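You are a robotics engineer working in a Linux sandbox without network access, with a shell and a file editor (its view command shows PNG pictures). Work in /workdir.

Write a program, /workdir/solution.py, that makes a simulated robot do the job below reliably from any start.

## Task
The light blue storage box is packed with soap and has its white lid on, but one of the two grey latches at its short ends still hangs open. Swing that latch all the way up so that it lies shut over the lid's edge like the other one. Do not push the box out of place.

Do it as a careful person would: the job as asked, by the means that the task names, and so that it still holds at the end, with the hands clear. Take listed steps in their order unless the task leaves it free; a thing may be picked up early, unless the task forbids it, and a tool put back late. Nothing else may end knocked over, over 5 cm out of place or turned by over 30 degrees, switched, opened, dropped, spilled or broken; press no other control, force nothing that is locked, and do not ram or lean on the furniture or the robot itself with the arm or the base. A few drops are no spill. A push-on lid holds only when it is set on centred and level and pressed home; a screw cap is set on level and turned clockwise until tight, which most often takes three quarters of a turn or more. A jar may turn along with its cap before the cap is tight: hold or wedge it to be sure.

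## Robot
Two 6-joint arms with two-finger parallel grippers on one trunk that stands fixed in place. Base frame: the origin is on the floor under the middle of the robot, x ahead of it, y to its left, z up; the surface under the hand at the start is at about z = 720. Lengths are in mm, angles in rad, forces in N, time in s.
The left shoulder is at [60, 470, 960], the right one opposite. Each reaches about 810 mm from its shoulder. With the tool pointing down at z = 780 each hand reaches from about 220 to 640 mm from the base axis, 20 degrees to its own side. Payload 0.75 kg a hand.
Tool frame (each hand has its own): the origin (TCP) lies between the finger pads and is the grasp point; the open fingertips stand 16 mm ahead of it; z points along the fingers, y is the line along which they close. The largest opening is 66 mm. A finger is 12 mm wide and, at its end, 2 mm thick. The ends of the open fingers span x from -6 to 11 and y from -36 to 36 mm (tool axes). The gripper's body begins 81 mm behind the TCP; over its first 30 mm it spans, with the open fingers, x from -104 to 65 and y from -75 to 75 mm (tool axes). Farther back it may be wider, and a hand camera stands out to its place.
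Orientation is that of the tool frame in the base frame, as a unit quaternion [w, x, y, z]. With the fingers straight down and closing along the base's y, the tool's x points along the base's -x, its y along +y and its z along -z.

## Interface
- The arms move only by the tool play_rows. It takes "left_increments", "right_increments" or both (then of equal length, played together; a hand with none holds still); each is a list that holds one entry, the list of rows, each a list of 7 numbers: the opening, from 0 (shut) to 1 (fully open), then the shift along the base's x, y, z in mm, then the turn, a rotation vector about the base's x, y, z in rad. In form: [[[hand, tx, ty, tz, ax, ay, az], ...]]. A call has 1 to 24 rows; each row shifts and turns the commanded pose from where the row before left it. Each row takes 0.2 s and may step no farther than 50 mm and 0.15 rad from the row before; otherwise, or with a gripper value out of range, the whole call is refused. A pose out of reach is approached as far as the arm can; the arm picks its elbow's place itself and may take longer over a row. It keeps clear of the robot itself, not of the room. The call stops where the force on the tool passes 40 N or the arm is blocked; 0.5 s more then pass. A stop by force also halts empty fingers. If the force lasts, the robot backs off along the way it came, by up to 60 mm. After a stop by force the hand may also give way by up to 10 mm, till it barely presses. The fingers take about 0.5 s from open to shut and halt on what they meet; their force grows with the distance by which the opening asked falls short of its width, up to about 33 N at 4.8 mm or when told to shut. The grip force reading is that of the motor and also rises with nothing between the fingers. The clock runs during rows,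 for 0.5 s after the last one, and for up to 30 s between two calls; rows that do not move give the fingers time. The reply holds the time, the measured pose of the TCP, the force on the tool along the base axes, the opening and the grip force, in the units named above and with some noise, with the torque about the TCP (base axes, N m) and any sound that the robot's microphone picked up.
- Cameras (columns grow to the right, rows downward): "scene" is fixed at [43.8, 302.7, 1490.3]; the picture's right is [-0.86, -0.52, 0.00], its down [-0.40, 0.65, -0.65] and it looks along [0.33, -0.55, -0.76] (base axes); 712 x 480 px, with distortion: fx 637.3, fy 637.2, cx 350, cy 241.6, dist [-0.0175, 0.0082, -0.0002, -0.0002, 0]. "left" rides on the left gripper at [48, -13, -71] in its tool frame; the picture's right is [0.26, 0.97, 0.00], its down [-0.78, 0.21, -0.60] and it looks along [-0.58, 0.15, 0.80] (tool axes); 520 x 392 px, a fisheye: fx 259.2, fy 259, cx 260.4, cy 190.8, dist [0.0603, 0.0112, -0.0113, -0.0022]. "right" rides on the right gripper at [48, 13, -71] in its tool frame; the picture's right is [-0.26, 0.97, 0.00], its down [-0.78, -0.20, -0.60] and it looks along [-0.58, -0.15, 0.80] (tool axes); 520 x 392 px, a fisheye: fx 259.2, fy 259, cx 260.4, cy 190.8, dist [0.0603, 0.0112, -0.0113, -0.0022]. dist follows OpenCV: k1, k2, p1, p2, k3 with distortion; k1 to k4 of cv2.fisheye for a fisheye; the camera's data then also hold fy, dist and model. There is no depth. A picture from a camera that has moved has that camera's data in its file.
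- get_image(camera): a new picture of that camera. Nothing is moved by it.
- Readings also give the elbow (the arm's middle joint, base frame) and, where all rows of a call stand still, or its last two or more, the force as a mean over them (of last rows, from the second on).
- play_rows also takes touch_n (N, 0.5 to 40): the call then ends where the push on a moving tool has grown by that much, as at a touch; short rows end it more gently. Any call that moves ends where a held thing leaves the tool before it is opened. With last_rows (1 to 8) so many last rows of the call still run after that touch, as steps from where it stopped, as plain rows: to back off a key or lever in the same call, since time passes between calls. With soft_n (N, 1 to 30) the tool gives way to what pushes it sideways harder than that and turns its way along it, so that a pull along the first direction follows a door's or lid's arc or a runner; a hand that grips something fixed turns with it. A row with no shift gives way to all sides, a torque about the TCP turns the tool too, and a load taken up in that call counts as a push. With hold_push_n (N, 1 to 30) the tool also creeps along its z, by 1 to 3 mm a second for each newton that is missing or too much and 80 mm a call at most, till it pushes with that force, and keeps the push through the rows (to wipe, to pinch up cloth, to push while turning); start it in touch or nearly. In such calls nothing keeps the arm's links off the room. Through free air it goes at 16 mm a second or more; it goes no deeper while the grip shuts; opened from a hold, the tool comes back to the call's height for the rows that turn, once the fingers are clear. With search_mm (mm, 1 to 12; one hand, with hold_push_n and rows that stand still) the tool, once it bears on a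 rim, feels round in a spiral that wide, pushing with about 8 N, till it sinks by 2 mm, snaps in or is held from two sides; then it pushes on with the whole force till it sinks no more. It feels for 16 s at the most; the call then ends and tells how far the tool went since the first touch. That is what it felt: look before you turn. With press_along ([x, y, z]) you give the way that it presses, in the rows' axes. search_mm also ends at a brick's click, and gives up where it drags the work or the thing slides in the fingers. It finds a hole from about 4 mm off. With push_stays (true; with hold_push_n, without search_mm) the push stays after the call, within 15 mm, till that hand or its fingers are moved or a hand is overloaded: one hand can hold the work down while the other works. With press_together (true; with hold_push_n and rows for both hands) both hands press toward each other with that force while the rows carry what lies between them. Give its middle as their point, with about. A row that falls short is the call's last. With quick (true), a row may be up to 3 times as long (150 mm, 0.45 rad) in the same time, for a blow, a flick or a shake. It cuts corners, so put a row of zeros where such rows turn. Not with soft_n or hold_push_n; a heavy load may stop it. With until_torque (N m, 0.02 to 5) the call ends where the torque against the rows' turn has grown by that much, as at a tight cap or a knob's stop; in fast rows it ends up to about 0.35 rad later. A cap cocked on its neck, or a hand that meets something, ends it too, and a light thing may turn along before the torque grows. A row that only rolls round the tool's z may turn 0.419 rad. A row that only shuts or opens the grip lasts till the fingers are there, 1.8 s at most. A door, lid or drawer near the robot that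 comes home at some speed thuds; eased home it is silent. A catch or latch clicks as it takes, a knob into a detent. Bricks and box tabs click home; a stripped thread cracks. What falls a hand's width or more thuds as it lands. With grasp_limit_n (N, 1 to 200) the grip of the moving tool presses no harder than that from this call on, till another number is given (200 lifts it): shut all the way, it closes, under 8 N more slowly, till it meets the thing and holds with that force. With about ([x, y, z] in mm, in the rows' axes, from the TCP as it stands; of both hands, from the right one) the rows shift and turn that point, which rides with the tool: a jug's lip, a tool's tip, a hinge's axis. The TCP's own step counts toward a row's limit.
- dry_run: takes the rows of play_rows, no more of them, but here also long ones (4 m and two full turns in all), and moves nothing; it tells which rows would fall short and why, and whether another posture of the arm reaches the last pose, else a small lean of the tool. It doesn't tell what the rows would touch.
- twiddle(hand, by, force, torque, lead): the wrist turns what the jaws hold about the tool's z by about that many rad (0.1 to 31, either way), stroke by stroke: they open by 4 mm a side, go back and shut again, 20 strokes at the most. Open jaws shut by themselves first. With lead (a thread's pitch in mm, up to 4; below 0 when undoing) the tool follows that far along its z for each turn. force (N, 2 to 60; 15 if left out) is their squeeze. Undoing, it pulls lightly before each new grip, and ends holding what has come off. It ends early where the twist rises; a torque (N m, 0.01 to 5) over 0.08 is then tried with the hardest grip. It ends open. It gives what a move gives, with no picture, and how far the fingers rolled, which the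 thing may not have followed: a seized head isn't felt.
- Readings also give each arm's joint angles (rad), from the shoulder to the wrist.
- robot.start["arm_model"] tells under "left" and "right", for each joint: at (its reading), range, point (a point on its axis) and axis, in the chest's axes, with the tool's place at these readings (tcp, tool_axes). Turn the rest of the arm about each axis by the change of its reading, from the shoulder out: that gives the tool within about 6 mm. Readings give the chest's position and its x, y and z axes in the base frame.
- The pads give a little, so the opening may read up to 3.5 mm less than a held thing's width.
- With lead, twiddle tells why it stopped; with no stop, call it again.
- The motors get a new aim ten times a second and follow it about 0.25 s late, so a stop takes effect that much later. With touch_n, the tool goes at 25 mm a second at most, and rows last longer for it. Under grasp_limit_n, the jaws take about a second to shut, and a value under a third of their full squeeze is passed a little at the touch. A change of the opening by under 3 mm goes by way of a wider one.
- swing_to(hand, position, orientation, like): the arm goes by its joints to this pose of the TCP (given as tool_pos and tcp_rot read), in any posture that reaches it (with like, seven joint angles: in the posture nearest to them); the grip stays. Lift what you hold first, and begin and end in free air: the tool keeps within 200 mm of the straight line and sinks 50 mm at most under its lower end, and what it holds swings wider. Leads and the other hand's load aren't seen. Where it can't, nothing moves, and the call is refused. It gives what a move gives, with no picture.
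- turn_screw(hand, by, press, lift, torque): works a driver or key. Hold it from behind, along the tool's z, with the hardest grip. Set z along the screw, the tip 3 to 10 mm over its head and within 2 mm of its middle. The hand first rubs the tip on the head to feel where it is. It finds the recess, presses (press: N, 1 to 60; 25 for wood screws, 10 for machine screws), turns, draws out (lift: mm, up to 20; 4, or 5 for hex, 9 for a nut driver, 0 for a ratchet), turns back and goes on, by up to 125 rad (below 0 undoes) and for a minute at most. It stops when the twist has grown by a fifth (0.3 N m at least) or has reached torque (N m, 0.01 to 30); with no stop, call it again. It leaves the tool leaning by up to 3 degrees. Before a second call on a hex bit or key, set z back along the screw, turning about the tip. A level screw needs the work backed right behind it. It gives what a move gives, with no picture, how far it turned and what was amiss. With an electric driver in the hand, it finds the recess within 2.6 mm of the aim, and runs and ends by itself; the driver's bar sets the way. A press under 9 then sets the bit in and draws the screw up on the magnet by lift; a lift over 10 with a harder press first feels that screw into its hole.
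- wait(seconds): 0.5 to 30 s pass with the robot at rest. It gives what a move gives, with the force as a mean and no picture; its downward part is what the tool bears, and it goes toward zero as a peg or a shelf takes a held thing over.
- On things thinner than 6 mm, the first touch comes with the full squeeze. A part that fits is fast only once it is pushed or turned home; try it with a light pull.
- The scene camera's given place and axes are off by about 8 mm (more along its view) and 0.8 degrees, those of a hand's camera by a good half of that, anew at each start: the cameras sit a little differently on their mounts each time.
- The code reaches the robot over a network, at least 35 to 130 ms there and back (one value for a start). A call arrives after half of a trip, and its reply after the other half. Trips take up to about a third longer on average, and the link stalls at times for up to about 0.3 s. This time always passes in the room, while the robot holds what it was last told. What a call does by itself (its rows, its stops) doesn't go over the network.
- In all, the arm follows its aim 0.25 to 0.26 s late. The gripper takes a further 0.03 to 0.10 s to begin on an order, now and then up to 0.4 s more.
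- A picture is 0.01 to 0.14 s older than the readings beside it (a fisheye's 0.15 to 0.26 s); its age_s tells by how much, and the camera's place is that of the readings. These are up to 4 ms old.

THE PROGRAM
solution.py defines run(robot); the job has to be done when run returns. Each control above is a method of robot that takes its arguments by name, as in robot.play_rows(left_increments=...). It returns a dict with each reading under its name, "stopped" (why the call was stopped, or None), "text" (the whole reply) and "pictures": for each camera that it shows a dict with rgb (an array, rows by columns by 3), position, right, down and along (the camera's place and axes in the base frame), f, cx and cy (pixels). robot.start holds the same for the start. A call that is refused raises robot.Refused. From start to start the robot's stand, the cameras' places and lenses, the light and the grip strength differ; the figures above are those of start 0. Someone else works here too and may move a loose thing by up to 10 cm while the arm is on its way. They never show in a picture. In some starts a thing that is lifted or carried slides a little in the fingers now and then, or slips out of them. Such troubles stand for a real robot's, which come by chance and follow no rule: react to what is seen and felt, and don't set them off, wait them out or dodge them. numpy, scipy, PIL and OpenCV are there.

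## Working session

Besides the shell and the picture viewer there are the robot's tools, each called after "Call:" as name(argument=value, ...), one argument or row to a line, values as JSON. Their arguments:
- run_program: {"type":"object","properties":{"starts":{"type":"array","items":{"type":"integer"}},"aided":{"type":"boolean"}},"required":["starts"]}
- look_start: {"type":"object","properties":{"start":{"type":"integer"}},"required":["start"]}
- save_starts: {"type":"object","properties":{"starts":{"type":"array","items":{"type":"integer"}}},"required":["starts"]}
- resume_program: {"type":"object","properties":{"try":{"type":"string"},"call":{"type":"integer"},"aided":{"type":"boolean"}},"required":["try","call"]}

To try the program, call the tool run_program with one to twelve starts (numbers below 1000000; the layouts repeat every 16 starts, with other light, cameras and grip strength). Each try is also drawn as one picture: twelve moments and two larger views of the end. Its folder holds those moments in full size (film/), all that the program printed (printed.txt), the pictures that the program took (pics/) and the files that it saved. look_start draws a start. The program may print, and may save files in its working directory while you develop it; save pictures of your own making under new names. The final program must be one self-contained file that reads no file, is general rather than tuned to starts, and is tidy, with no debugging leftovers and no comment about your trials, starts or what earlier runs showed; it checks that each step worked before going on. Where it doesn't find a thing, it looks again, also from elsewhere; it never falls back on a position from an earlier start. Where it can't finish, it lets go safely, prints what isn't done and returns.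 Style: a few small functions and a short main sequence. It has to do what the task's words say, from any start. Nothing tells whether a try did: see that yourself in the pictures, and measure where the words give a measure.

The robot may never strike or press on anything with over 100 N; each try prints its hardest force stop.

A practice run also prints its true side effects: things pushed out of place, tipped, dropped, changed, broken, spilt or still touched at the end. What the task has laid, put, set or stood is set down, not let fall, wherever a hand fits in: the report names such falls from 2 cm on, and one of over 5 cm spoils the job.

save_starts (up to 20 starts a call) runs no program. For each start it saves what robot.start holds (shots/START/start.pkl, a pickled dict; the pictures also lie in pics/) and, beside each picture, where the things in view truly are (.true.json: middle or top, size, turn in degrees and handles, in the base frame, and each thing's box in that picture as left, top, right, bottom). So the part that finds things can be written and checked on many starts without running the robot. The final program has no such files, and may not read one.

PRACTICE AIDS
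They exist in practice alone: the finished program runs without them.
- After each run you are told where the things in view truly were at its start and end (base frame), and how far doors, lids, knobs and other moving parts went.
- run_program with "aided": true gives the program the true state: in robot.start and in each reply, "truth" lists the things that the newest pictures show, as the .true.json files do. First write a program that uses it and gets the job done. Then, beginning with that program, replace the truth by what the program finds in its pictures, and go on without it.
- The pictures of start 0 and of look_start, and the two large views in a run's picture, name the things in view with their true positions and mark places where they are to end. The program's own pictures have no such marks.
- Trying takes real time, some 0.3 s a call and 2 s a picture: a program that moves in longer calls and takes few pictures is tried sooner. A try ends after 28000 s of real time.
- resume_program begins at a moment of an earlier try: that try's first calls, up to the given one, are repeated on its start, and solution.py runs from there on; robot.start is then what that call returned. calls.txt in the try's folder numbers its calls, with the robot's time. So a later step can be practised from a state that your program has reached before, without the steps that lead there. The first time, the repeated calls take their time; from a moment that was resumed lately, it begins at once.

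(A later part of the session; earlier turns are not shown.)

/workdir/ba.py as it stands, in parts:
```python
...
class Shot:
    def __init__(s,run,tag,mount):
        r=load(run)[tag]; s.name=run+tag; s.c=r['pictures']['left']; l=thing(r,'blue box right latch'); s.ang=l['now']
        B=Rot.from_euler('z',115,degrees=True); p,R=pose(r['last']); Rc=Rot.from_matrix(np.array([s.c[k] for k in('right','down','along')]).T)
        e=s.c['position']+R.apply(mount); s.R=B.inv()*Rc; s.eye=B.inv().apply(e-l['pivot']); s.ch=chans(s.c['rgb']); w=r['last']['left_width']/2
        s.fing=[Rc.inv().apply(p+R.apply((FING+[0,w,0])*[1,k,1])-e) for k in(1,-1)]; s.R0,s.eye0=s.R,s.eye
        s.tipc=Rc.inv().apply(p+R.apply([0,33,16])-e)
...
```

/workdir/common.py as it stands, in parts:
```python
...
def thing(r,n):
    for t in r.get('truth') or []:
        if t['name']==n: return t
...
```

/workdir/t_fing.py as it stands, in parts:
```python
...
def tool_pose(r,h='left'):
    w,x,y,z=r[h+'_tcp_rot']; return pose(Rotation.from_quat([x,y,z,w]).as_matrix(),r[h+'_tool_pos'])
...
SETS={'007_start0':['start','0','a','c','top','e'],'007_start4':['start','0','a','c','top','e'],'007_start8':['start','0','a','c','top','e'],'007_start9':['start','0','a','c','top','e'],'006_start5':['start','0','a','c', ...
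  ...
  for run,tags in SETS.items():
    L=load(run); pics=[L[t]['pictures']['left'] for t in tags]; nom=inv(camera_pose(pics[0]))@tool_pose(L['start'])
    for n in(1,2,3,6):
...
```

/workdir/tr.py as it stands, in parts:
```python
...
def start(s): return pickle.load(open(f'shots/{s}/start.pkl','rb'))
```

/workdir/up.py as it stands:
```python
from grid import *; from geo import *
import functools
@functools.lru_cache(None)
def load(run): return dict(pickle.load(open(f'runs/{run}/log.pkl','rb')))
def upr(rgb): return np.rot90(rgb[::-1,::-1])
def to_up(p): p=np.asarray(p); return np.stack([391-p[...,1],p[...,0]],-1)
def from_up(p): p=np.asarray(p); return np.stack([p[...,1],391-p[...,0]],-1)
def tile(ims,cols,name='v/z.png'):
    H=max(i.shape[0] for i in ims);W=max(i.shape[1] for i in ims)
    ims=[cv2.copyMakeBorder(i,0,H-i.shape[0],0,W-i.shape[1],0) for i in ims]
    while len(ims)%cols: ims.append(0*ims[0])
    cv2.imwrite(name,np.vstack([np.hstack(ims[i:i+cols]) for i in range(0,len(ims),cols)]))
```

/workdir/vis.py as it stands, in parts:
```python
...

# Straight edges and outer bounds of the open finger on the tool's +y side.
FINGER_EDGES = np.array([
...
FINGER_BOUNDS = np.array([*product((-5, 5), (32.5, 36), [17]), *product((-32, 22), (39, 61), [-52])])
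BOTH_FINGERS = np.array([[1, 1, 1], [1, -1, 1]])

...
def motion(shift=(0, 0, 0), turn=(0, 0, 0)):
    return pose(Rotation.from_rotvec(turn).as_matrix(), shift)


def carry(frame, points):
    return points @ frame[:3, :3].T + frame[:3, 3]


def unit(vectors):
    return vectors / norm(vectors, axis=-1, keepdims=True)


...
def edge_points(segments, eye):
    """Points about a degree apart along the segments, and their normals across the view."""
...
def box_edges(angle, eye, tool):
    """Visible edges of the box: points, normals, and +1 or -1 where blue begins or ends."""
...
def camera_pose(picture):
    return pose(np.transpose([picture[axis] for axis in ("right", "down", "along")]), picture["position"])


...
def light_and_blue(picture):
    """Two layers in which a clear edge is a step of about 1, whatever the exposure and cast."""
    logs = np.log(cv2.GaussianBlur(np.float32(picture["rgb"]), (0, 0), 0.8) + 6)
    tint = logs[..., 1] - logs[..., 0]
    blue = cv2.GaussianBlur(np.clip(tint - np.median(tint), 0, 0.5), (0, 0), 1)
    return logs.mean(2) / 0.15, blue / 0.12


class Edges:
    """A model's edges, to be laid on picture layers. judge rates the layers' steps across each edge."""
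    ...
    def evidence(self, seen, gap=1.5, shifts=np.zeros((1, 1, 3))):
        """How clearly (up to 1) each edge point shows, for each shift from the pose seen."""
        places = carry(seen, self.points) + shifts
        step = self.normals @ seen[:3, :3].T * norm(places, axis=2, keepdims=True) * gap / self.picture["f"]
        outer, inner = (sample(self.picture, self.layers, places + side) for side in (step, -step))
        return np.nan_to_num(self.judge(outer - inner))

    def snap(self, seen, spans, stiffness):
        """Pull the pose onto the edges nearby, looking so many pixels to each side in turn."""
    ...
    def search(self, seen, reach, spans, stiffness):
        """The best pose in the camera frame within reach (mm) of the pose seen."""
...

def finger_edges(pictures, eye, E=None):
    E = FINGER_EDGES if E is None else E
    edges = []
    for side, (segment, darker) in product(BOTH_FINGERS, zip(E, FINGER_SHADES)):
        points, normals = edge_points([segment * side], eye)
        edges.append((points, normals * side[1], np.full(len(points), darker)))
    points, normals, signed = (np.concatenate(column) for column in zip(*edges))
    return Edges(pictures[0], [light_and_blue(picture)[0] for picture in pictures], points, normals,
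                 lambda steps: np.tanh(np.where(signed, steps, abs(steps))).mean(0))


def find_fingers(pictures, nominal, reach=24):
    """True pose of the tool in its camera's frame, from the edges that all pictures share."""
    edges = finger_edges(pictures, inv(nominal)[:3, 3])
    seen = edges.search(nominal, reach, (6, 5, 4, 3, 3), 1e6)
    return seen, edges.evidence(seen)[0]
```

```bash
cd /workdir && cat > ba_f.py <<'E'
from t_fing import *; from tr import start
from scipy.optimize import least_squares
import pickle,os
from multiprocessing import Pool
cv2.setNumThreads(0)
# vertices: B,E,O2,O1,A,C,D,K,G,H
V=np.array([[-3.9,33.3,14.7],[-30.7,40.4,-53.7],[11,45.5,-21],[3.9,35,16],[3.9,33.3,16],[-1.4,35.2,-5.2],[-21,40.8,-58.9],[14.4,39.5,-38.5],[7.2,39.5,-46.6],[13.4,40.9,-59.8]])
SEG=np.array([[0,1],[2,3],[4,0],[5,6],[4,7],[5,8],[6,9]])
data=[]
for s in range(56):
    st=start(s)
    for h in('left','right'):
        p=st['pictures'][h]; data.append(dict(name=f'{s}{h[0]}',views=[([p],st[h+'_width'])],nom=inv(camera_pose(p))@tool_pose(st,h)))
for run,tags in SETS.items():
    L=load(run); pics=[L[t]['pictures']['left'] for t in tags]
    data.append(dict(name=run,views=[(pics,66.)]*3+[([L[t]['pictures']['left']],L[t]['last']['left_width']) for t in L if t[0]=='w' and 20<=int(t[1:])<=50],nom=inv(camera_pose(pics[0]))@tool_pose(L['start'])))
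print(sorted(set(d['views'][0][1] for d in data)))
def init(i):
    d=data[i]; pics,w=d['views'][0]; e=finger_edges(pics,inv(d['nom'])[:3,3],V[SEG]+[0,w/2-33,0]); s=e.search(d['nom'],24,(6,5,4,3,3),1e7); return s,e.evidence(s).mean()
def obs(d,span):
    out=[]; seen=d['seen']; eye=inv(seen)[:3,3]
    for pics,w in d['views']:
        E=V[SEG]+[0,w/2-33,0]; e=finger_edges(pics,eye,E)
        ids=np.array([(k,sd[1],w/2-33) for sd in BOTH_FINGERS for k in range(len(SEG)) for _ in edge_points([E[k]*sd],eye)[0]])
        P,N=carry(seen,e.points),e.normals@seen[:3,:3].T; px=norm(P,axis=1,keepdims=True)/pics[0]['f']; o=np.linspace(-span,span,49)[:,None]
        e.layers=[l*.3 for l in e.layers]; f=e.evidence(seen,1,N*px*o[...,None]); a=f.argmax(0); ok=(a>0)&(a<48)&(f.max(0)>.15)
        out.append(np.c_[ids,unit(P+N*px*o[a]),np.tanh(2*f.max(0))][ok])
    return np.vstack(out)
def res(V,seen,O):
    k=O[:,0].astype(int); E=V[SEG[k]].copy(); E[...,1]=(E[...,1]+O[:,2:3])*O[:,1:2]; E=carry(seen,E)
    return (unit(np.cross(E[:,0],E[:,1]))*O[:,3:6]).sum(1)*260*O[:,6]
def full(V,d,O,x):
    s=motion(x[:3],x[3:]/100)@d['seen']; return np.r_[res(V,s,O),Rotation.from_matrix((s@inv(d['nom']))[:3,:3]).as_rotvec()/.008*2,(inv(s)-inv(d['nom']))[:3,3]/[4,4,6]]
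for rnd in range(2):
  with Pool(2) as P: R=P.map(init,range(len(data)))
  for d,(s,e) in zip(data,R): d['seen']=s; d['ev']=e
  print(np.array([d['ev'] for d in data]).round(2))
  use=[d for d in data if d['ev']>np.percentile([d['ev'] for d in data],25) or len(d['views'])>1]
  for span in(4,3,3,2,2,2):
    H=np.eye(V.size)*3; g=np.zeros(V.size); keep=[]; tot=[]
    for d in use:
        O=obs(d,span); r=full(V,d,O,np.zeros(6)); w=1/np.sqrt(1+(r*3/span)**2); w[-6:]=1
        A=np.array([(full(V+.01*e.reshape(-1,3),d,O,np.zeros(6))-r)/.01 for e in np.eye(V.size)]).T*w[:,None]
        B=np.array([(full(V,d,O,.01*e)-r)/.01 for e in np.eye(6)]).T*w[:,None]; Bi=np.linalg.pinv(B)
        keep.append((Bi@A,Bi@(r*w))); A=A-B@Bi@A; H+=A.T@A; g+=A.T@(r*w); tot+=list(r[:-6])
    dv=np.linalg.solve(H,-g); V+=dv.reshape(-1,3)
    for d,(a,b) in zip(use,keep): x=-(b+a@dv); d['seen']=motion(x[:3],x[3:]/100)@d['seen']
    print(span,np.std(tot).round(2),V.round(1).tolist())
  X=np.array([np.r_[(inv(d['seen'])-inv(d['nom']))[:3,3],np.degrees(Rotation.from_matrix((d['seen']@inv(d['nom']))[:3,:3]).as_rotvec()),(d['seen']-d['nom'])[:3,3]] for d in use])
  print(X.mean(0).round(2),X.std(0).round(2),abs(X).max(0).round(2)); print(X[-5:].round(2))
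pickle.dump((V,{d['name']:d['seen'] for d in data}),open('fing.pkl','wb'))
E
time OMP_NUM_THREADS=1 python3 ba_f.py
```

```text
[65.9, 66.0, 66.1]
[0.85 0.79 0.81 0.86 0.88 0.83 0.87 0.76 0.87 0.88 0.78 0.68 0.77 0.83 0.8  0.7  0.82 0.84 0.85 0.87 0.92 0.89 0.82 0.83 0.84 0.8  0.8  0.76 0.88 0.84 0.86 0.91 0.87 0.83 0.8  0.88 0.87 0.84 0.89
 0.87 0.81 0.84 0.84 0.8  0.86 0.83 0.83 0.82 0.84 0.9  0.8  0.83 0.8  0.85 0.83 0.85 0.78 0.83 0.84 0.82 0.84 0.84 0.71 0.73 0.88 0.66 0.9  0.9  0.78 0.78 0.79 0.84 0.85 0.84 0.79 0.84 0.86 0.74
 0.88 0.77 0.85 0.87 0.87 0.85 0.84 0.91 0.88 0.92 0.86 0.8  0.9  0.93 0.83 0.78 0.84 0.83 0.76 0.7  0.87 0.77 0.85 0.85 0.78 0.82 0.88 0.84 0.82 0.89 0.83 0.79 0.88 0.89 0.74 0.78 0.69 0.71 0.64]
4 1.06 [[-5.0, 33.6, 14.9], [-29.8, 40.3, -54.1], [12.4, 47.3, -20.2], [3.9, 36.0, 16.3], [5.8, 33.1, 13.8], [-1.6, 35.4, -3.9], [-20.8, 40.7, -57.7], [15.1, 39.2, -38.4], [7.4, 39.6, -46.6], [13.4, 40.7, -58.2]]
3 0.58 [[-4.7, 33.5, 15.2], [-29.3, 40.1, -54.3], [12.4, 49.3, -19.6], [4.4, 35.9, 16.4], [6.3, 32.9, 13.8], [-1.2, 35.3, -3.6], [-20.3, 40.4, -57.1], [15.5, 39.0, -38.4], [7.9, 39.3, -46.5], [13.5, 40.5, -57.5]]
3 0.52 [[-4.3, 33.4, 15.4], [-29.0, 40.0, -54.4], [12.5, 50.0, -19.3], [4.8, 35.8, 16.4], [6.6, 32.8, 14.0], [-0.8, 35.2, -3.3], [-19.8, 40.3, -56.7], [15.9, 38.9, -38.3], [8.3, 39.3, -46.4], [13.5, 40.3, -57.1]]
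2 0.4 [[-4.0, 33.3, 15.6], [-28.7, 40.0, -54.5], [12.8, 50.1, -19.2], [5.2, 35.7, 16.5], [6.8, 32.8, 14.4], [-0.5, 35.1, -3.0], [-19.5, 40.2, -56.4], [16.2, 38.9, -38.2], [8.7, 39.2, -46.3], [13.5, 40.3, -56.8]]
2 0.4 [[-3.7, 33.3, 15.8], [-28.5, 40.0, -54.5], [13.1, 50.1, -19.1], [5.6, 35.6, 16.5], [6.9, 32.8, 14.7], [-0.3, 35.1, -2.7], [-19.2, 40.2, -56.1], [16.5, 38.8, -38.2], [9.0, 39.1, -46.3], [13.5, 40.2, -56.5]]
2 0.4 [[-3.5, 33.2, 15.9], [-28.4, 39.9, -54.6], [13.3, 50.1, -19.1], [5.8, 35.6, 16.5], [7.1, 32.8, 14.9], [-0.0, 35.0, -2.5], [-18.9, 40.1, -55.8], [16.8, 38.8, -38.2], [9.2, 39.1, -46.2], [13.5, 40.2, -56.2]]
[-1.09 -0.   -1.39  0.   -0.08 -0.01 -0.34 -1.71  0.46] [4.27 3.32 4.3  0.22 0.2  0.21 3.1  3.31 5.3 ] [11.89  9.1  12.1   0.63  0.52  0.58  9.97 10.84 11.66]
[[ -2.17   4.71  -0.83  -0.23  -0.47  -0.03  -4.7   -2.81  -1.32]
 [  5.67  -1.78   1.14   0.21  -0.11  -0.02   0.1    5.12   2.63]
 [  7.46  -8.93  -4.77  -0.12  -0.39   0.11   6.05   4.99   9.53]
 [ -4.77   5.55   3.37  -0.21   0.15  -0.12  -3.94  -2.53  -6.28]
 [  3.85   0.82 -11.94   0.17   0.1   -0.37  -1.65  -4.57  11.66]]
[0.89 0.84 0.88 0.9  0.93 0.88 0.93 0.81 0.93 0.91 0.84 0.72 0.84 0.88 0.86 0.76 0.87 0.88 0.91 0.92 0.96 0.94 0.88 0.87 0.91 0.86 0.87 0.81 0.92 0.89 0.94 0.94 0.92 0.88 0.86 0.93 0.92 0.9  0.93
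 0.92 0.87 0.91 0.9  0.86 0.91 0.88 0.88 0.87 0.91 0.94 0.86 0.88 0.86 0.91 0.88 0.91 0.87 0.88 0.9  0.86 0.89 0.9  0.78 0.78 0.91 0.69 0.94 0.95 0.84 0.83 0.86 0.88 0.91 0.88 0.85 0.9  0.91 0.77
 0.92 0.82 0.9  0.92 0.92 0.9  0.9  0.94 0.93 0.97 0.93 0.84 0.95 0.97 0.89 0.84 0.89 0.89 0.82 0.75 0.93 0.81 0.91 0.91 0.84 0.88 0.92 0.89 0.87 0.93 0.9  0.83 0.92 0.92 0.79 0.83 0.75 0.76 0.68]
4 0.76 [[-3.3, 33.2, 16.2], [-28.3, 40.0, -54.6], [13.5, 50.3, -19.0], [6.0, 35.8, 16.7], [7.7, 32.6, 14.7], [0.2, 35.0, -2.5], [-18.7, 40.1, -55.6], [17.0, 38.8, -38.1], [9.4, 39.1, -46.2], [13.5, 40.1, -56.0]]
3 0.52 [[-3.1, 33.2, 16.3], [-28.2, 40.0, -54.7], [13.7, 50.3, -18.9], [6.2, 35.8, 16.7], [7.8, 32.6, 14.8], [0.3, 35.0, -2.4], [-18.5, 40.1, -55.5], [17.2, 38.8, -38.1], [9.6, 39.1, -46.1], [13.5, 40.0, -55.9]]
3 0.52 [[-3.0, 33.2, 16.3], [-28.0, 40.0, -54.7], [13.8, 50.3, -18.9], [6.3, 35.8, 16.7], [8.0, 32.6, 14.9], [0.5, 35.0, -2.3], [-18.4, 40.0, -55.4], [17.3, 38.7, -38.1], [9.8, 39.1, -46.1], [13.5, 40.0, -55.8]]
2 0.41 [[-2.8, 33.1, 16.3], [-27.9, 39.9, -54.8], [14.0, 50.2, -18.9], [6.5, 35.7, 16.7], [7.9, 32.6, 15.1], [0.6, 34.9, -2.2], [-18.2, 40.0, -55.3], [17.5, 38.7, -38.0], [10.0, 39.0, -46.1], [13.5, 40.0, -55.7]]
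2 0.41 [[-2.7, 33.1, 16.3], [-27.8, 39.9, -54.8], [14.1, 50.1, -18.9], [6.6, 35.6, 16.7], [7.9, 32.6, 15.2], [0.8, 34.9, -2.1], [-18.0, 40.0, -55.2], [17.6, 38.7, -38.0], [10.1, 39.0, -46.0], [13.5, 40.0, -55.6]]
2 0.41 [[-2.6, 33.1, 16.3], [-27.7, 39.8, -54.9], [14.2, 50.1, -18.9], [6.8, 35.5, 16.7], [8.0, 32.6, 15.3], [0.9, 34.9, -2.1], [-17.9, 39.9, -55.1], [17.7, 38.7, -38.0], [10.2, 38.9, -46.0], [13.5, 39.9, -55.5]]
[-0.5   0.07 -0.34  0.   -0.08 -0.01 -0.37 -0.64 -0.05] [4.22 3.25 4.4  0.23 0.19 0.22 3.06 3.28 5.33] [11.14  9.1  11.68  0.61  0.5   0.63 10.16  9.8  12.15]
[[ -1.49   4.7   -0.05  -0.25  -0.5   -0.01  -4.9   -1.79  -1.56]
 [  6.29  -1.74   1.88   0.17  -0.13  -0.01  -0.14   6.1    2.4 ]
 [  8.1   -8.83  -3.97  -0.15  -0.39   0.11   5.78   5.99   9.24]
 [ -4.07   5.51   4.14  -0.22   0.11  -0.1   -4.13  -1.52  -6.49]
 [  4.53   0.89 -11.09   0.16   0.12  -0.36  -1.86  -3.54  11.36]]
real	2m33.857s
user	3m42.338s
sys	0m32.519s
```

```bash
cd /workdir && python3 - <<'E'
s=open('vis.py').read()
i=s.index('# Straight edges and outer'); j=s.index('BOTH_FINGERS = ')
s=s[:i]+'''# The open finger on the tool's +y side: its straight edges (start, end, whether the
# same side is always the darker one) and its outer bounds.
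FINGER_EDGES = [
    ((-2.2, 33.1, 16.5), (-27.3, 39.8, -54.7), True),
    ((8.4, 32.6, 15.5), (-2.2, 33.1, 16.5), True),
    ((1.3, 34.9, -1.9), (-17.5, 39.9, -54.9), True),
    ((14.6, 50.1, -18.7), (7.2, 35.5, 16.9), False),
    ((8.4, 32.6, 15.5), (18.1, 38.7, -37.8), False),
    ((1.3, 34.9, -1.9), (10.6, 38.9, -45.8), False),
    ((-17.5, 39.9, -54.9), (13.9, 39.9, -55.3), False)]
FINGER_BOUNDS = np.array([*product((-3.5, 9.5), (32, 36.5), [17.5]), *product((-28, 22), (38, 64), [-52])])
'''+s[j:]
i=s.index('def finger_edges(')
s=s[:i]+'''def find_fingers(pictures, seen):
    """Pose of the tool in its camera's frame, and how clearly the fingers show."""
    lines = []
    for side, (start, end, signed) in product(BOTH_FINGERS, FINGER_EDGES):
        points, normals = edge_points([(start * side, end * side)], inv(seen)[:3, 3])
        lines.append((points, normals * side[1], np.full(len(points), signed)))
    points, normals, signed = map(np.concatenate, zip(*lines))
    edges = Edges(pictures[0], [light_and_blue(picture)[0] for picture in pictures], points, normals,
                  lambda steps: np.tanh(np.where(signed, steps, abs(steps))).mean(0))
    seen = edges.search(seen, 21, (6, 5, 4, 3, 3), 1e7)
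    return seen, edges.evidence(seen).mean()


def box_model(picture, seen, mount, angle, pale_weight=1):
    points, normals, change = box_edges(angle, inv(seen)[:3, 3], inv(seen) @ mount)
    return Edges(picture, light_and_blue(picture), points, normals,
                 lambda steps: np.where(change, np.tanh(change * steps[1]), pale_weight * np.tanh(abs(steps[0]))))


def find_box(picture, seen, mount, angle, reach):
    """Pose of the box in a hand camera's frame, and how clearly its blue outline shows."""
    seen = box_model(picture, seen, mount, angle, 0.3).search(seen, reach, (16, 12, 8, 6, 4), 3e3)
    for spans in ((6, 4), (3, 3), (2, 2)):
        seen = box_model(picture, seen, mount, angle).snap(seen, spans, 1e3)
    return seen, box_model(picture, seen, mount, angle, 0).evidence(seen, 2.5)


def latch_scores(picture, seen, mount, angles):
    return np.array([(box_model(picture, seen, mount, angle).evidence(seen, 1) - 0.3).sum() for angle in angles])
'''
open('vis.py','w').write(s)
E
cat > t_box.py <<'E'
from t_fing import *; from common import thing
from multiprocessing import Pool
import pickle,sys
cv2.setNumThreads(0)
TIP=np.array([3,33,16.])
M={}
for run,tags in SETS.items():
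    L=load(run); pics=[L[t]['pictures']['left'] for t in tags]; M[run[4:]]=find_fingers(pics,inv(camera_pose(pics[0]))@tool_pose(L['start']))[0]
def one(a):
    run,t,err,reach=a; r=load(run)[t]; l=thing(r,'blue box right latch'); pic=r['pictures']['left']; mount=M[run[4:]]
    if l is None: return run+t+' no truth',None
    B=motion(l['pivot'],[0,0,np.radians(115)]); T=tool_pose(r['last']); rng=np.random.default_rng(sum(map(ord,run+t)))
    t0=time.time(); seen,ev=find_box(pic,mount@inv(T)@B@motion(rng.uniform(-1,1,3)*[err,err,0],[0,0,rng.uniform(-.06,.06)]),mount,l['now'],reach); t1=time.time()
    tb=inv(seen)@mount; rd=inv(B)@T; A=np.arange(0,176,4); sc=latch_scores(pic,seen,mount,A); b=A[sc.argmax()]
    return f"{run} {t:4} d{(carry(tb,TIP)-carry(rd,TIP)).round(1)} r{np.degrees(Rotation.from_matrix((tb@inv(rd))[:3,:3]).as_rotvec()).round(1)} n{(ev!=0).sum()} q{ev[ev!=0].mean():.2f} ang {l['now']} {b} m{sc.max()-sc[abs(A-b)>10].max():.1f} t{t1-t0:.1f} {time.time()-t1:.1f}",seen
if __name__=='__main__':
    jobs=[(f'007_start{s}',t,50 if t in('0','top') else 0,110 if t in('0','top') else 45) for s in(0,4,8,9) for t in['top','0','a','b','c','d','e','f','g']]+[(f'0{r}_start5',f'v{i}',0,45) for r in('08','09','10','11') for i in range(14)]
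    with Pool(2) as P:
        for x,_ in P.imap(one,jobs): print(x,flush=True)
E
time OMP_NUM_THREADS=1 python3 t_box.py
```

```text
007_start0 top  d[ 3.5 -9.9  0.5] r[-1.7 -3.4 -1.8] n87 q0.81 ang 168.0 172 m1.7 t0.8 1.3
007_start0 0    d[ 0.4  1.7 -9. ] r[-3.3 -3.3 -2.8] n155 q0.86 ang 168.0 72 m4.2 t0.6 0.9
007_start0 a    d[ 1.7  3.  -3.4] r[-3.  -2.9 -3. ] n178 q0.86 ang 168.0 144 m4.0 t0.8 1.0
007_start0 b    d[ 2.3  3.  -5.7] r[-2.9 -2.8 -3.3] n236 q0.80 ang 168.0 148 m6.1 t1.2 1.5
007_start0 c    d[ 1.8  3.7 -7.4] r[-2.8 -2.6 -3.3] n241 q0.84 ang 168.0 164 m8.1 t1.0 1.0
007_start0 d    d[  6.2   3.7 -10.1] r[-2.7 -2.2 -3.1] n255 q0.80 ang 168.0 164 m1.8 t1.5 1.1
007_start0 e    d[  2.    1.4 -10.1] r[-2.6 -2.6 -2.7] n266 q0.76 ang 168.0 160 m7.3 t1.1 1.1
007_start0 f    d[  0.6   7.  -11.1] r[-2.9 -2.9 -3.3] n308 q0.79 ang 168.0 156 m3.5 t1.2 1.1
007_start0 g    d[ 1.6  3.1 -9.9] r[-2.9 -2.9 -3.4] n297 q0.75 ang 168.0 156 m4.2 t1.1 1.1
007_start4 top  d[-5.8 -2.   3.5] r[-4.1 -0.7 -1.9] n81 q0.80 ang 168.0 168 m1.9 t0.6 1.1
007_start4 0    d[-0.6 27.  -1.1] r[-3.8 -1.  -4.8] n126 q0.85 ang 168.0 4 m1.3 t0.8 1.1
007_start4 a    d[ 0.1 28.6  1.1] r[-3.4 -0.6 -5.2] n153 q0.82 ang 168.0 80 m6.7 t0.7 1.3
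007_start4 b    d[ 0.6 29.2  0.7] r[-3.  -0.4 -5.5] n225 q0.80 ang 168.0 152 m3.7 t0.9 1.2
007_start4 c    d[ 0.4 30.1 -0.3] r[-2.7 -0.1 -5.6] n277 q0.76 ang 168.0 160 m7.1 t1.1 1.0
007_start4 d    d[ 2.  30.7 -1. ] r[-2.9 -0.1 -5.4] n303 q0.73 ang 168.0 160 m11.1 t1.2 1.0
007_start4 e    d[-0.4 30.3 -0.6] r[-2.8  0.1 -4.9] n277 q0.71 ang 168.0 160 m1.3 t1.2 1.1
007_start4 f    d[-0.9 30.2 -2.3] r[-3.  -0.5 -5.2] n286 q0.76 ang 168.0 156 m1.4 t1.1 1.0
007_start4 g    d[-1.2 28.  -1.2] r[-2.9 -0.5 -5.4] n267 q0.77 ang 168.0 152 m11.0 t1.1 1.2
007_start8 top  d[-0.6 -5.1 -0.9] r[-1.4 -1.7 -0.6] n101 q0.61 ang 168.0 164 m0.0 t0.5 1.2
007_start8 0    d[-0.1  7.9 -3.6] r[-1.8 -1.5 -2.4] n151 q0.85 ang 168.0 64 m0.1 t0.7 1.0
007_start8 a    d[1.8 9.3 0.5] r[-2.  -1.4 -2.5] n172 q0.85 ang 168.0 140 m5.9 t0.8 0.9
007_start8 b    d[ 2.1  9.2 -0.8] r[-1.6 -1.3 -2.6] n231 q0.82 ang 168.0 148 m11.1 t0.8 1.1
007_start8 c    d[ 0.6  9.4 -1.2] r[-1.4 -1.2 -3. ] n259 q0.82 ang 168.0 156 m3.2 t1.0 1.1
007_start8 d    d[ 4.4 10.2 -4.2] r[-1.4 -1.1 -2.5] n280 q0.82 ang 168.0 100 m0.3 t1.0 1.1
007_start8 e    d[ 1.1  6.8 -3.8] r[-1.4 -1.  -2.6] n266 q0.76 ang 168.0 152 m6.7 t0.9 1.0
007_start8 f    d[ 0.9 13.1 -5.7] r[-1.5 -1.3 -2.8] n272 q0.81 ang 168.0 152 m0.4 t1.4 1.3
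007_start8 g    d[-0.3  5.6 -4.2] r[-1.4 -1.4 -2.5] n268 q0.80 ang 168.0 164 m1.4 t1.1 1.1
007_start9 top  d[-2.2  7.1  2.1] r[3.2 2.1 1.3] n86 q0.80 ang 168.0 172 m1.3 t0.6 1.0
007_start9 0    d[ 4.  -9.8 10.5] r[1.4 1.9 2.9] n158 q0.88 ang 168.0 76 m4.4 t0.8 1.1
007_start9 a    d[  5.8 -11.5  17.9] r[0.7 2.3 3. ] n180 q0.87 ang 168.0 84 m4.3 t0.7 1.0
007_start9 b    d[  6.4 -12.3  14.2] r[0.4 2.6 3.2] n194 q0.85 ang 168.0 96 m5.2 t1.1 1.2
007_start9 c    d[  5.  -13.4  13. ] r[0.1 2.  3.1] n236 q0.81 ang 168.0 156 m2.3 t1.1 1.0
007_start9 d    d[ 10.  -12.4   9.2] r[0.2 2.1 3.4] n284 q0.77 ang 168.0 156 m3.8 t1.2 1.1
007_start9 e    d[  4.6 -16.5   8.9] r[0.2 2.2 4. ] n298 q0.74 ang 168.0 156 m1.5 t1.2 1.0
007_start9 f    d[ 3.9 -7.4  7.3] r[0.7 2.  3.1] n232 q0.83 ang 168.0 104 m8.3 t1.1 1.1
007_start9 g    d[  3.4 -18.6   8.3] r[0.3 2.5 3.2] n241 q0.81 ang 168.0 104 m6.9 t1.1 1.0
008_start5 v0   d[ 1.9 19.9  7.2] r[-2.3  1.6 -2.5] n256 q0.79 ang 168.0 152 m3.3 t1.0 1.0
008_start5 v1   d[ 4.5 19.6  5.8] r[-2.   1.5 -3.2] n243 q0.80 ang 168.0 96 m6.7 t1.0 1.0
008_start5 v2   d[ 4.4 19.5  5.6] r[-1.9  1.4 -3.2] n225 q0.82 ang 168.0 92 m5.5 t0.9 1.2
008_start5 v3   d[ 5.  19.9  5.7] r[-2.2  1.5 -3.2] n146 q0.85 ang 168.0 44 m4.6 t0.7 1.1
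008_start5 v4   d[ 4.3 20.1  5.2] r[-2.3  1.3 -3. ] n92 q0.86 ang 168.0 76 m0.1 t0.7 1.1
008_start5 v5   d[ 4.2 20.2  4.3] r[-2.3  1.1 -3.3] n136 q0.87 ang 168.0 72 m7.9 t0.8 1.4
008_start5 v6   d[ 4.9 19.9  5.3] r[-2.3  1.  -3. ] n89 q0.86 ang 168.0 80 m1.7 t0.6 1.0
008_start5 v7   d[ 7.7 19.8  3.3] r[-1.9  1.3 -3.1] n200 q0.82 ang 168.0 48 m0.8 t1.0 1.2
008_start5 v8   d[ 9.4 18.2  0.5] r[-1.7  0.9 -3.4] n224 q0.80 ang 168.0 96 m1.2 t0.9 1.0
008_start5 v9   d[10.  17.6  0.5] r[-1.8  0.8 -3.3] n171 q0.83 ang 168.0 140 m0.3 t0.7 1.2
008_start5 v10  d[ 7.5 20.4  3.7] r[-1.5  2.  -2.9] n292 q0.80 ang 168.0 160 m6.6 t1.2 1.1
008_start5 v11  d[ 3.7 19.9  6.6] r[-2.   1.7 -2.9] n239 q0.81 ang 168.0 152 m2.8 t1.1 1.2
008_start5 v12  d[ 1.1 19.6  7.8] r[-2.3  1.4 -2.2] n210 q0.76 ang 168.0 148 m2.1 t1.1 1.2
008_start5 v13  d[ 1.9 18.5  8. ] r[-2.7  1.5 -2.4] n124 q0.79 ang 168.0 44 m3.0 t0.8 1.2
009_start5 v0   d[ 1.8 19.4  7.3] r[-2.3  1.5 -2.7] n200 q0.71 ang 59.4 56 m30.7 t1.0 1.2
009_start5 v1   d[ 4.2 20.   6.1] r[-2.   1.4 -3.1] n206 q0.69 ang 59.4 56 m37.0 t1.2 1.3
009_start5 v2   d[ 4.2 19.5  5.8] r[-1.9  1.5 -3.1] n221 q0.79 ang 59.4 4 m2.6 t0.9 1.3
009_start5 v3   d[ 4.4 19.8  5.4] r[-2.1  1.4 -3.2] n144 q0.81 ang 59.4 44 m1.9 t0.8 1.2
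009_start5 v4   d[ 4.4 19.5  5. ] r[-2.3  1.4 -3.1] n104 q0.84 ang 59.4 60 m6.7 t0.8 1.5
009_start5 v5   d[ 3.8 19.9  4. ] r[-2.5  1.1 -3.5] n137 q0.87 ang 59.4 60 m2.9 t0.8 1.3
009_start5 v6   d[ 4.4 18.6  4.4] r[-2.1  1.2 -3.4] n91 q0.84 ang 59.4 40 m0.2 t0.8 1.5
009_start5 v7   d[ 7.5 19.5  3.2] r[-2.   1.2 -3.3] n153 q0.84 ang 59.4 16 m5.0 t0.8 1.1
009_start5 v8   d[ 9.2 17.9  0.4] r[-1.8  1.  -3.6] n206 q0.69 ang 59.4 4 m4.2 t1.2 1.3
009_start5 v9   d[ 9.7 17.7  0.1] r[-1.9  0.8 -3.4] n141 q0.84 ang 59.4 16 m4.1 t0.8 1.1
009_start5 v10  d[ 8.5 20.3  4.4] r[-1.3  2.1 -2.7] n170 q0.79 ang 59.4 60 m32.9 t1.1 1.4
009_start5 v11  d[ 3.7 19.9  7. ] r[-2.   1.7 -2.7] n146 q0.82 ang 59.4 60 m41.6 t1.2 1.5
009_start5 v12  d[ 1.4 18.9  7.6] r[-2.3  1.4 -2.4] n184 q0.66 ang 59.4 56 m10.4 t1.3 1.6
009_start5 v13  d[ 1.9 18.2  7.5] r[-2.6  1.5 -2.4] n109 q0.83 ang 59.4 16 m9.7 t0.9 1.5
010_start5 v0   d[ 3.4 19.8  7.3] r[-2.5  1.5 -2.6] n153 q0.81 ang 14.1 12 m12.0 t1.2 1.5
010_start5 v1   d[ 5.1 19.8  5.9] r[-1.9  1.5 -3.1] n145 q0.83 ang 14.1 12 m13.9 t1.2 1.7
010_start5 v2   d[ 5.5 19.8  5.8] r[-2.1  1.4 -3.2] n139 q0.85 ang 14.1 12 m21.4 t1.0 1.4
010_start5 v3   d[ 5.4 19.9  5.2] r[-2.3  1.5 -3.2] n99 q0.84 ang 14.1 16 m11.7 t1.0 1.3
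010_start5 v4   d[ 5.1 20.   5.1] r[-2.5  1.2 -3.4] n77 q0.84 ang 14.1 8 m9.1 t1.0 1.1
010_start5 v5   d[ 4.5 20.1  4. ] r[-2.6  1.1 -3.7] n97 q0.85 ang 14.1 12 m14.1 t0.9 1.4
010_start5 v6   d[ 5.2 19.1  4.2] r[-2.4  1.2 -3.4] n68 q0.84 ang 14.1 16 m10.0 t0.6 1.2
010_start5 v7   d[ 8.3 19.8  3. ] r[-2.   1.3 -3.2] n100 q0.86 ang 14.1 12 m3.1 t1.0 1.5
010_start5 v8   d[10.3 17.7  0.4] r[-1.9  1.  -3.6] n135 q0.84 ang 14.1 16 m4.0 t1.0 1.2
010_start5 v9   d[10.7 17.4 -0. ] r[-1.8  0.9 -3.5] n101 q0.82 ang 14.1 12 m1.7 t0.9 1.2
010_start5 v10  d[ 8.5 20.6  4. ] r[-1.3  1.8 -2.5] n158 q0.83 ang 14.1 12 m9.0 t0.9 1.1
010_start5 v11  d[ 4.7 20.3  7. ] r[-2.1  1.6 -2.7] n148 q0.84 ang 14.1 4 m7.9 t0.8 1.1
010_start5 v12  d[ 2.8 19.5  7.7] r[-2.6  1.7 -2.3] n131 q0.81 ang 14.1 16 m4.0 t0.8 1.1
010_start5 v13  d[ 2.8 17.3  7.4] r[-2.5  1.5 -2.6] n66 q0.83 ang 14.1 16 m12.2 t0.7 1.2
011_start5 v0   d[ 2.2 18.9  7. ] r[-2.4  1.4 -2.6] n154 q0.83 ang 0.1 0 m5.3 t1.0 1.1
011_start5 v1   d[ 5.  19.3  5.5] r[-1.8  1.5 -3. ] n146 q0.84 ang 0.1 0 m0.7 t0.9 1.3
011_start5 v2   d[ 5.  19.1  5.9] r[-2.   1.5 -3.2] n137 q0.85 ang 0.1 0 m2.4 t0.9 1.3
011_start5 v3   d[ 5.3 19.   6. ] r[-2.3  1.6 -3.3] n94 q0.85 ang 0.1 0 m16.0 t0.8 1.4
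011_start5 v4   d[ 4.6 18.8  4.8] r[-2.5  1.3 -3.4] n76 q0.84 ang 0.1 0 m10.3 t0.7 1.3
011_start5 v5   d[ 4.4 19.6  3.7] r[-2.3  1.2 -3.5] n93 q0.86 ang 0.1 0 m13.9 t0.9 1.5
011_start5 v6   d[ 5.2 18.2  4.5] r[-2.3  1.2 -3.4] n67 q0.85 ang 0.1 0 m5.3 t0.7 1.3
011_start5 v7   d[ 8.2 18.9  3.1] r[-2.   1.3 -3.4] n104 q0.85 ang 0.1 0 m16.6 t0.9 1.4
011_start5 v8   d[ 9.4 16.7  0.1] r[-2.   0.9 -3.8] n138 q0.84 ang 0.1 0 m1.0 t0.9 1.2
011_start5 v9   d[10.4 16.4  0. ] r[-1.9  0.8 -3.7] n104 q0.84 ang 0.1 0 m16.0 t0.9 1.0
011_start5 v10  d[ 8.4 19.4  4.8] r[-1.5  1.7 -2.9] n158 q0.82 ang 0.1 0 m29.0 t0.8 1.1
011_start5 v11  d[ 4.7 19.6  7.4] r[-2.   1.5 -2.7] n147 q0.84 ang 0.1 0 m22.7 t0.8 1.1
011_start5 v12  d[ 1.9 18.5  7.5] r[-2.4  1.6 -2.4] n138 q0.77 ang 0.1 0 m6.2 t0.8 1.1
011_start5 v13  d[ 2.2 18.   7.8] r[-2.6  1.4 -2.3] n75 q0.77 ang 0.1 40 m4.5 t0.7 1.0
real	1m44.969s
user	3m9.790s
sys	0m9.960s
```

```bash
cd /workdir && python3 - <<'E'
from t_fing import *; from common import thing
TIP=np.array([3,33,16.])
for run in ['007_start0','007_start9']:
    L=load(run); nom=inv(camera_pose(L['start']['pictures']['left']))@tool_pose(L['start'])
    for t in ['top','0','a','b','c','d','e','f','g']:
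        r=L[t]; l=thing(r,'blue box right latch'); B=motion(l['pivot'],[0,0,np.radians(115)]); T=tool_pose(r['last']); T2=camera_pose(r['pictures']['left'])@nom
        print(t,carry(inv(B)@T,TIP).round(1),(carry(inv(B)@T2,TIP)-carry(inv(B)@T,TIP)).round(1),(inv(B)@T)[:3,2].round(2),r['last']['left_joint angles'],r['last']['time_s'],r['pictures']['left'].get('age_s'),r['last']['left_width'])
print(r['text'],r['pictures']['left'].keys(), r['last']['text'], r['last'].keys())
E
cat runs/007_start0/calls.txt | head -40
```

```text
top [100.3 -34.9 162.3] [ 0.2 -0.2  0.1] [-0.06  0.02 -1.  ] [1.045, 0.344, 0.0, 1.22, 0.023, 1.524, -0.082] 2.6 0.195 66.0
0 [89.4  3.4 78.8] [0.1 0.1 0.2] [-0.98 -0.   -0.18] [1.009, 0.161, 0.0, 2.402, -0.168, -0.82, 1.665] 6.1 0.183 66.0
a [84.6  3.4 34.6] [-0.1 -0.1 -0.3] [-0.99  0.   -0.16] [1.009, 0.339, 0.0, 2.396, -0.148, -1.005, 1.632] 7.1 0.196 66.0
b [74.8  2.2 -4.7] [ 0.1 -0.3 -0.3] [-0.99 -0.   -0.16] [1.011, 0.499, 0.0, 2.344, -0.134, -1.114, 1.614] 8.1 0.195 66.0
c [ 74.4   2.9 -38.7] [ 0.   0.1 -0.4] [-0.99 -0.   -0.16] [1.012, 0.627, 0.0, 2.313, -0.129, -1.21, 1.6] 9.2 0.181 66.0
d [ 50.8   3.6 -38.8] [-0.3  0.  -0.2] [-0.99 -0.   -0.15] [1.025, 0.651, 0.0, 2.227, -0.117, -1.155, 1.6] 10.0 0.201 66.0
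e [ 48.   26.9 -38.9] [-0.   0.   0.2] [-0.99 -0.   -0.15] [1.1, 0.654, 0.0, 2.222, -0.038, -1.154, 1.583] 10.8 0.187 66.0
f [ 52.2 -19.  -31.3] [ 0.2 -0.7  0.2] [-0.98 -0.   -0.18] [0.951, 0.611, 0.0, 2.225, -0.202, -1.094, 1.637] 11.8 0.183 66.0
g [ 60.9   2.  -30.2] [0.8 0.5 0.1] [-0.98 -0.   -0.18] [1.014, 0.592, 0.0, 2.271, -0.133, -1.112, 1.613] 12.7 0.179 66.0
top [101.  -35.5 163.8] [-0.3 -0.4 -0.1] [-0.05  0.02 -1.  ] [1.045, 0.347, 0.0, 1.21, 0.023, 1.538, -0.084] 2.6 0.23 65.9
0 [89.8  3.7 78.7] [-0.1  0.5 -0.3] [-0.98  0.   -0.18] [1.009, 0.157, 0.0, 2.402, -0.173, -0.813, 1.665] 6.2 0.224 65.9
a [84.   4.1 32.8] [-0.4  0.1 -0.8] [-0.99  0.   -0.16] [1.009, 0.344, 0.0, 2.393, -0.152, -1.009, 1.635] 7.3 0.247 65.9
b [73.5  2.4 -7.5] [-0.6  0.1 -0.7] [-0.99 -0.   -0.16] [1.011, 0.51, 0.0, 2.337, -0.138, -1.117, 1.614] 8.4 0.238 65.9
c [ 73.5   2.9 -41. ] [-0.3  0.1 -0.6] [-0.99  0.   -0.16] [1.011, 0.635, 0.0, 2.306, -0.133, -1.211, 1.6] 9.5 0.238 65.9
d [ 49.6   1.4 -40.3] [-0.8 -0.2 -0.3] [-0.99 -0.   -0.15] [1.018, 0.658, 0.0, 2.22, -0.127, -1.157, 1.602] 10.3 0.239 65.9
e [ 47.4  25.4 -40.1] [-0.7  1.  -0.1] [-0.99  0.   -0.15] [1.094, 0.66, 0.0, 2.218, -0.044, -1.155, 1.585] 11.2 0.227 65.9
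f [ 50.  -18.8 -31.3] [-0.4 -0.3  0.2] [-0.98  0.   -0.18] [0.953, 0.614, 0.0, 2.218, -0.204, -1.089, 1.639] 12.3 0.247 65.9
g [ 59.3   2.5 -29.8] [-0.2  0.9 -0.3] [-0.98  0.   -0.18] [1.016, 0.59, 0.0, 2.264, -0.133, -1.101, 1.614] 13.2 0.238 65.9
taken dict_keys(['position', 'right', 'down', 'along', 'f', 'cx', 'cy', 'fy', 'dist', 'model', 'age_s', 'rgb']) time_s: 13.2
left_tool_pos: [301.5, 35.8, 851.6]
left_tcp_rot: [0.136, -0.169, 0.751, -0.624]
left_contact_force: [5.4, -7.1, -11.5]
left_ft_torque: [0.44, 0.24, -0.03]
left_width: 65.9
left_grasp_force: 0.0
left_joint angles: [1.016, 0.59, 0.0, 2.264, -0.133, -1.101, 1.614]
left_elbow: [174.1, 286.2, 1175.9]
right_tool_pos: [323.9, -143.5, 1056.6]
right_tcp_rot: [-0.005, -0.001, 1.0, -0.003]
right_contact_force: [-1.5, -0.5, -1.4]
right_ft_torque: [0.08, -0.12, -0.04]
right_width: 65.9
right_grasp_force: 0.1
right_joint angles: [0.888, 0.216, 0.0, 1.3, 0.005, 1.635, 0.887]
right_elbow: [137.1, -375.1, 1240.0]
left joints allow a turn about the tool's z of: [3.316, -1.396]
chest position: [0.1, 0.1, 960.0]
chest axes: [[1.0, 0.0, 0.0], [0.0, 1.0, 0.0], [0.0, 0.0, 1.0]] dict_keys(['stopped', 'text', 'time_s', 'left_tool_pos', 'left_tcp_rot', 'left_contact_force', 'left_ft_torque', 'left_width', 'left_grasp_force', 'left_joint angles', 'left_elbow', 'right_tool_pos', 'right_tcp_rot', 'right_contact_force', 'right_ft_torque', 'right_width', 'right_grasp_force', 'right_joint angles', 'right_elbow', "left joints allow a turn about the tool's z of", 'chest position', 'chest axes', 'truth', 'pictures'])
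1 2.6 s play_rows
2 2.6 s get_image
3 2.7 s get_image
4 6.1 s swing_to
5 6.1 s get_image
6 6.2 s get_image
7 7.1 s play_rows
8 7.2 s get_image
9 8.1 s play_rows
10 8.2 s get_image
11 9.2 s play_rows
12 9.2 s get_image
13 10.0 s play_rows
14 10.0 s get_image
15 10.8 s play_rows
16 10.8 s get_image
17 11.8 s play_rows
18 11.9 s get_image
19 12.7 s play_rows
20 12.8 s get_image
21 13.6 s play_rows
22 13.7 s get_image
23 14.4 s play_rows
24 15.2 s play_rows
25 16.0 s play_rows
26 16.7 s play_rows
27 17.6 s play_rows
28 17.7 s get_image
29 18.4 s play_rows
30 19.2 s play_rows
31 19.9 s play_rows
32 20.8 s play_rows
33 21.6 s play_rows
34 21.6 s get_image
35 22.4 s play_rows
36 23.1 s play_rows
37 23.9 s play_rows
38 24.7 s play_rows
39 25.4 s play_rows
40 25.5 s get_image
```

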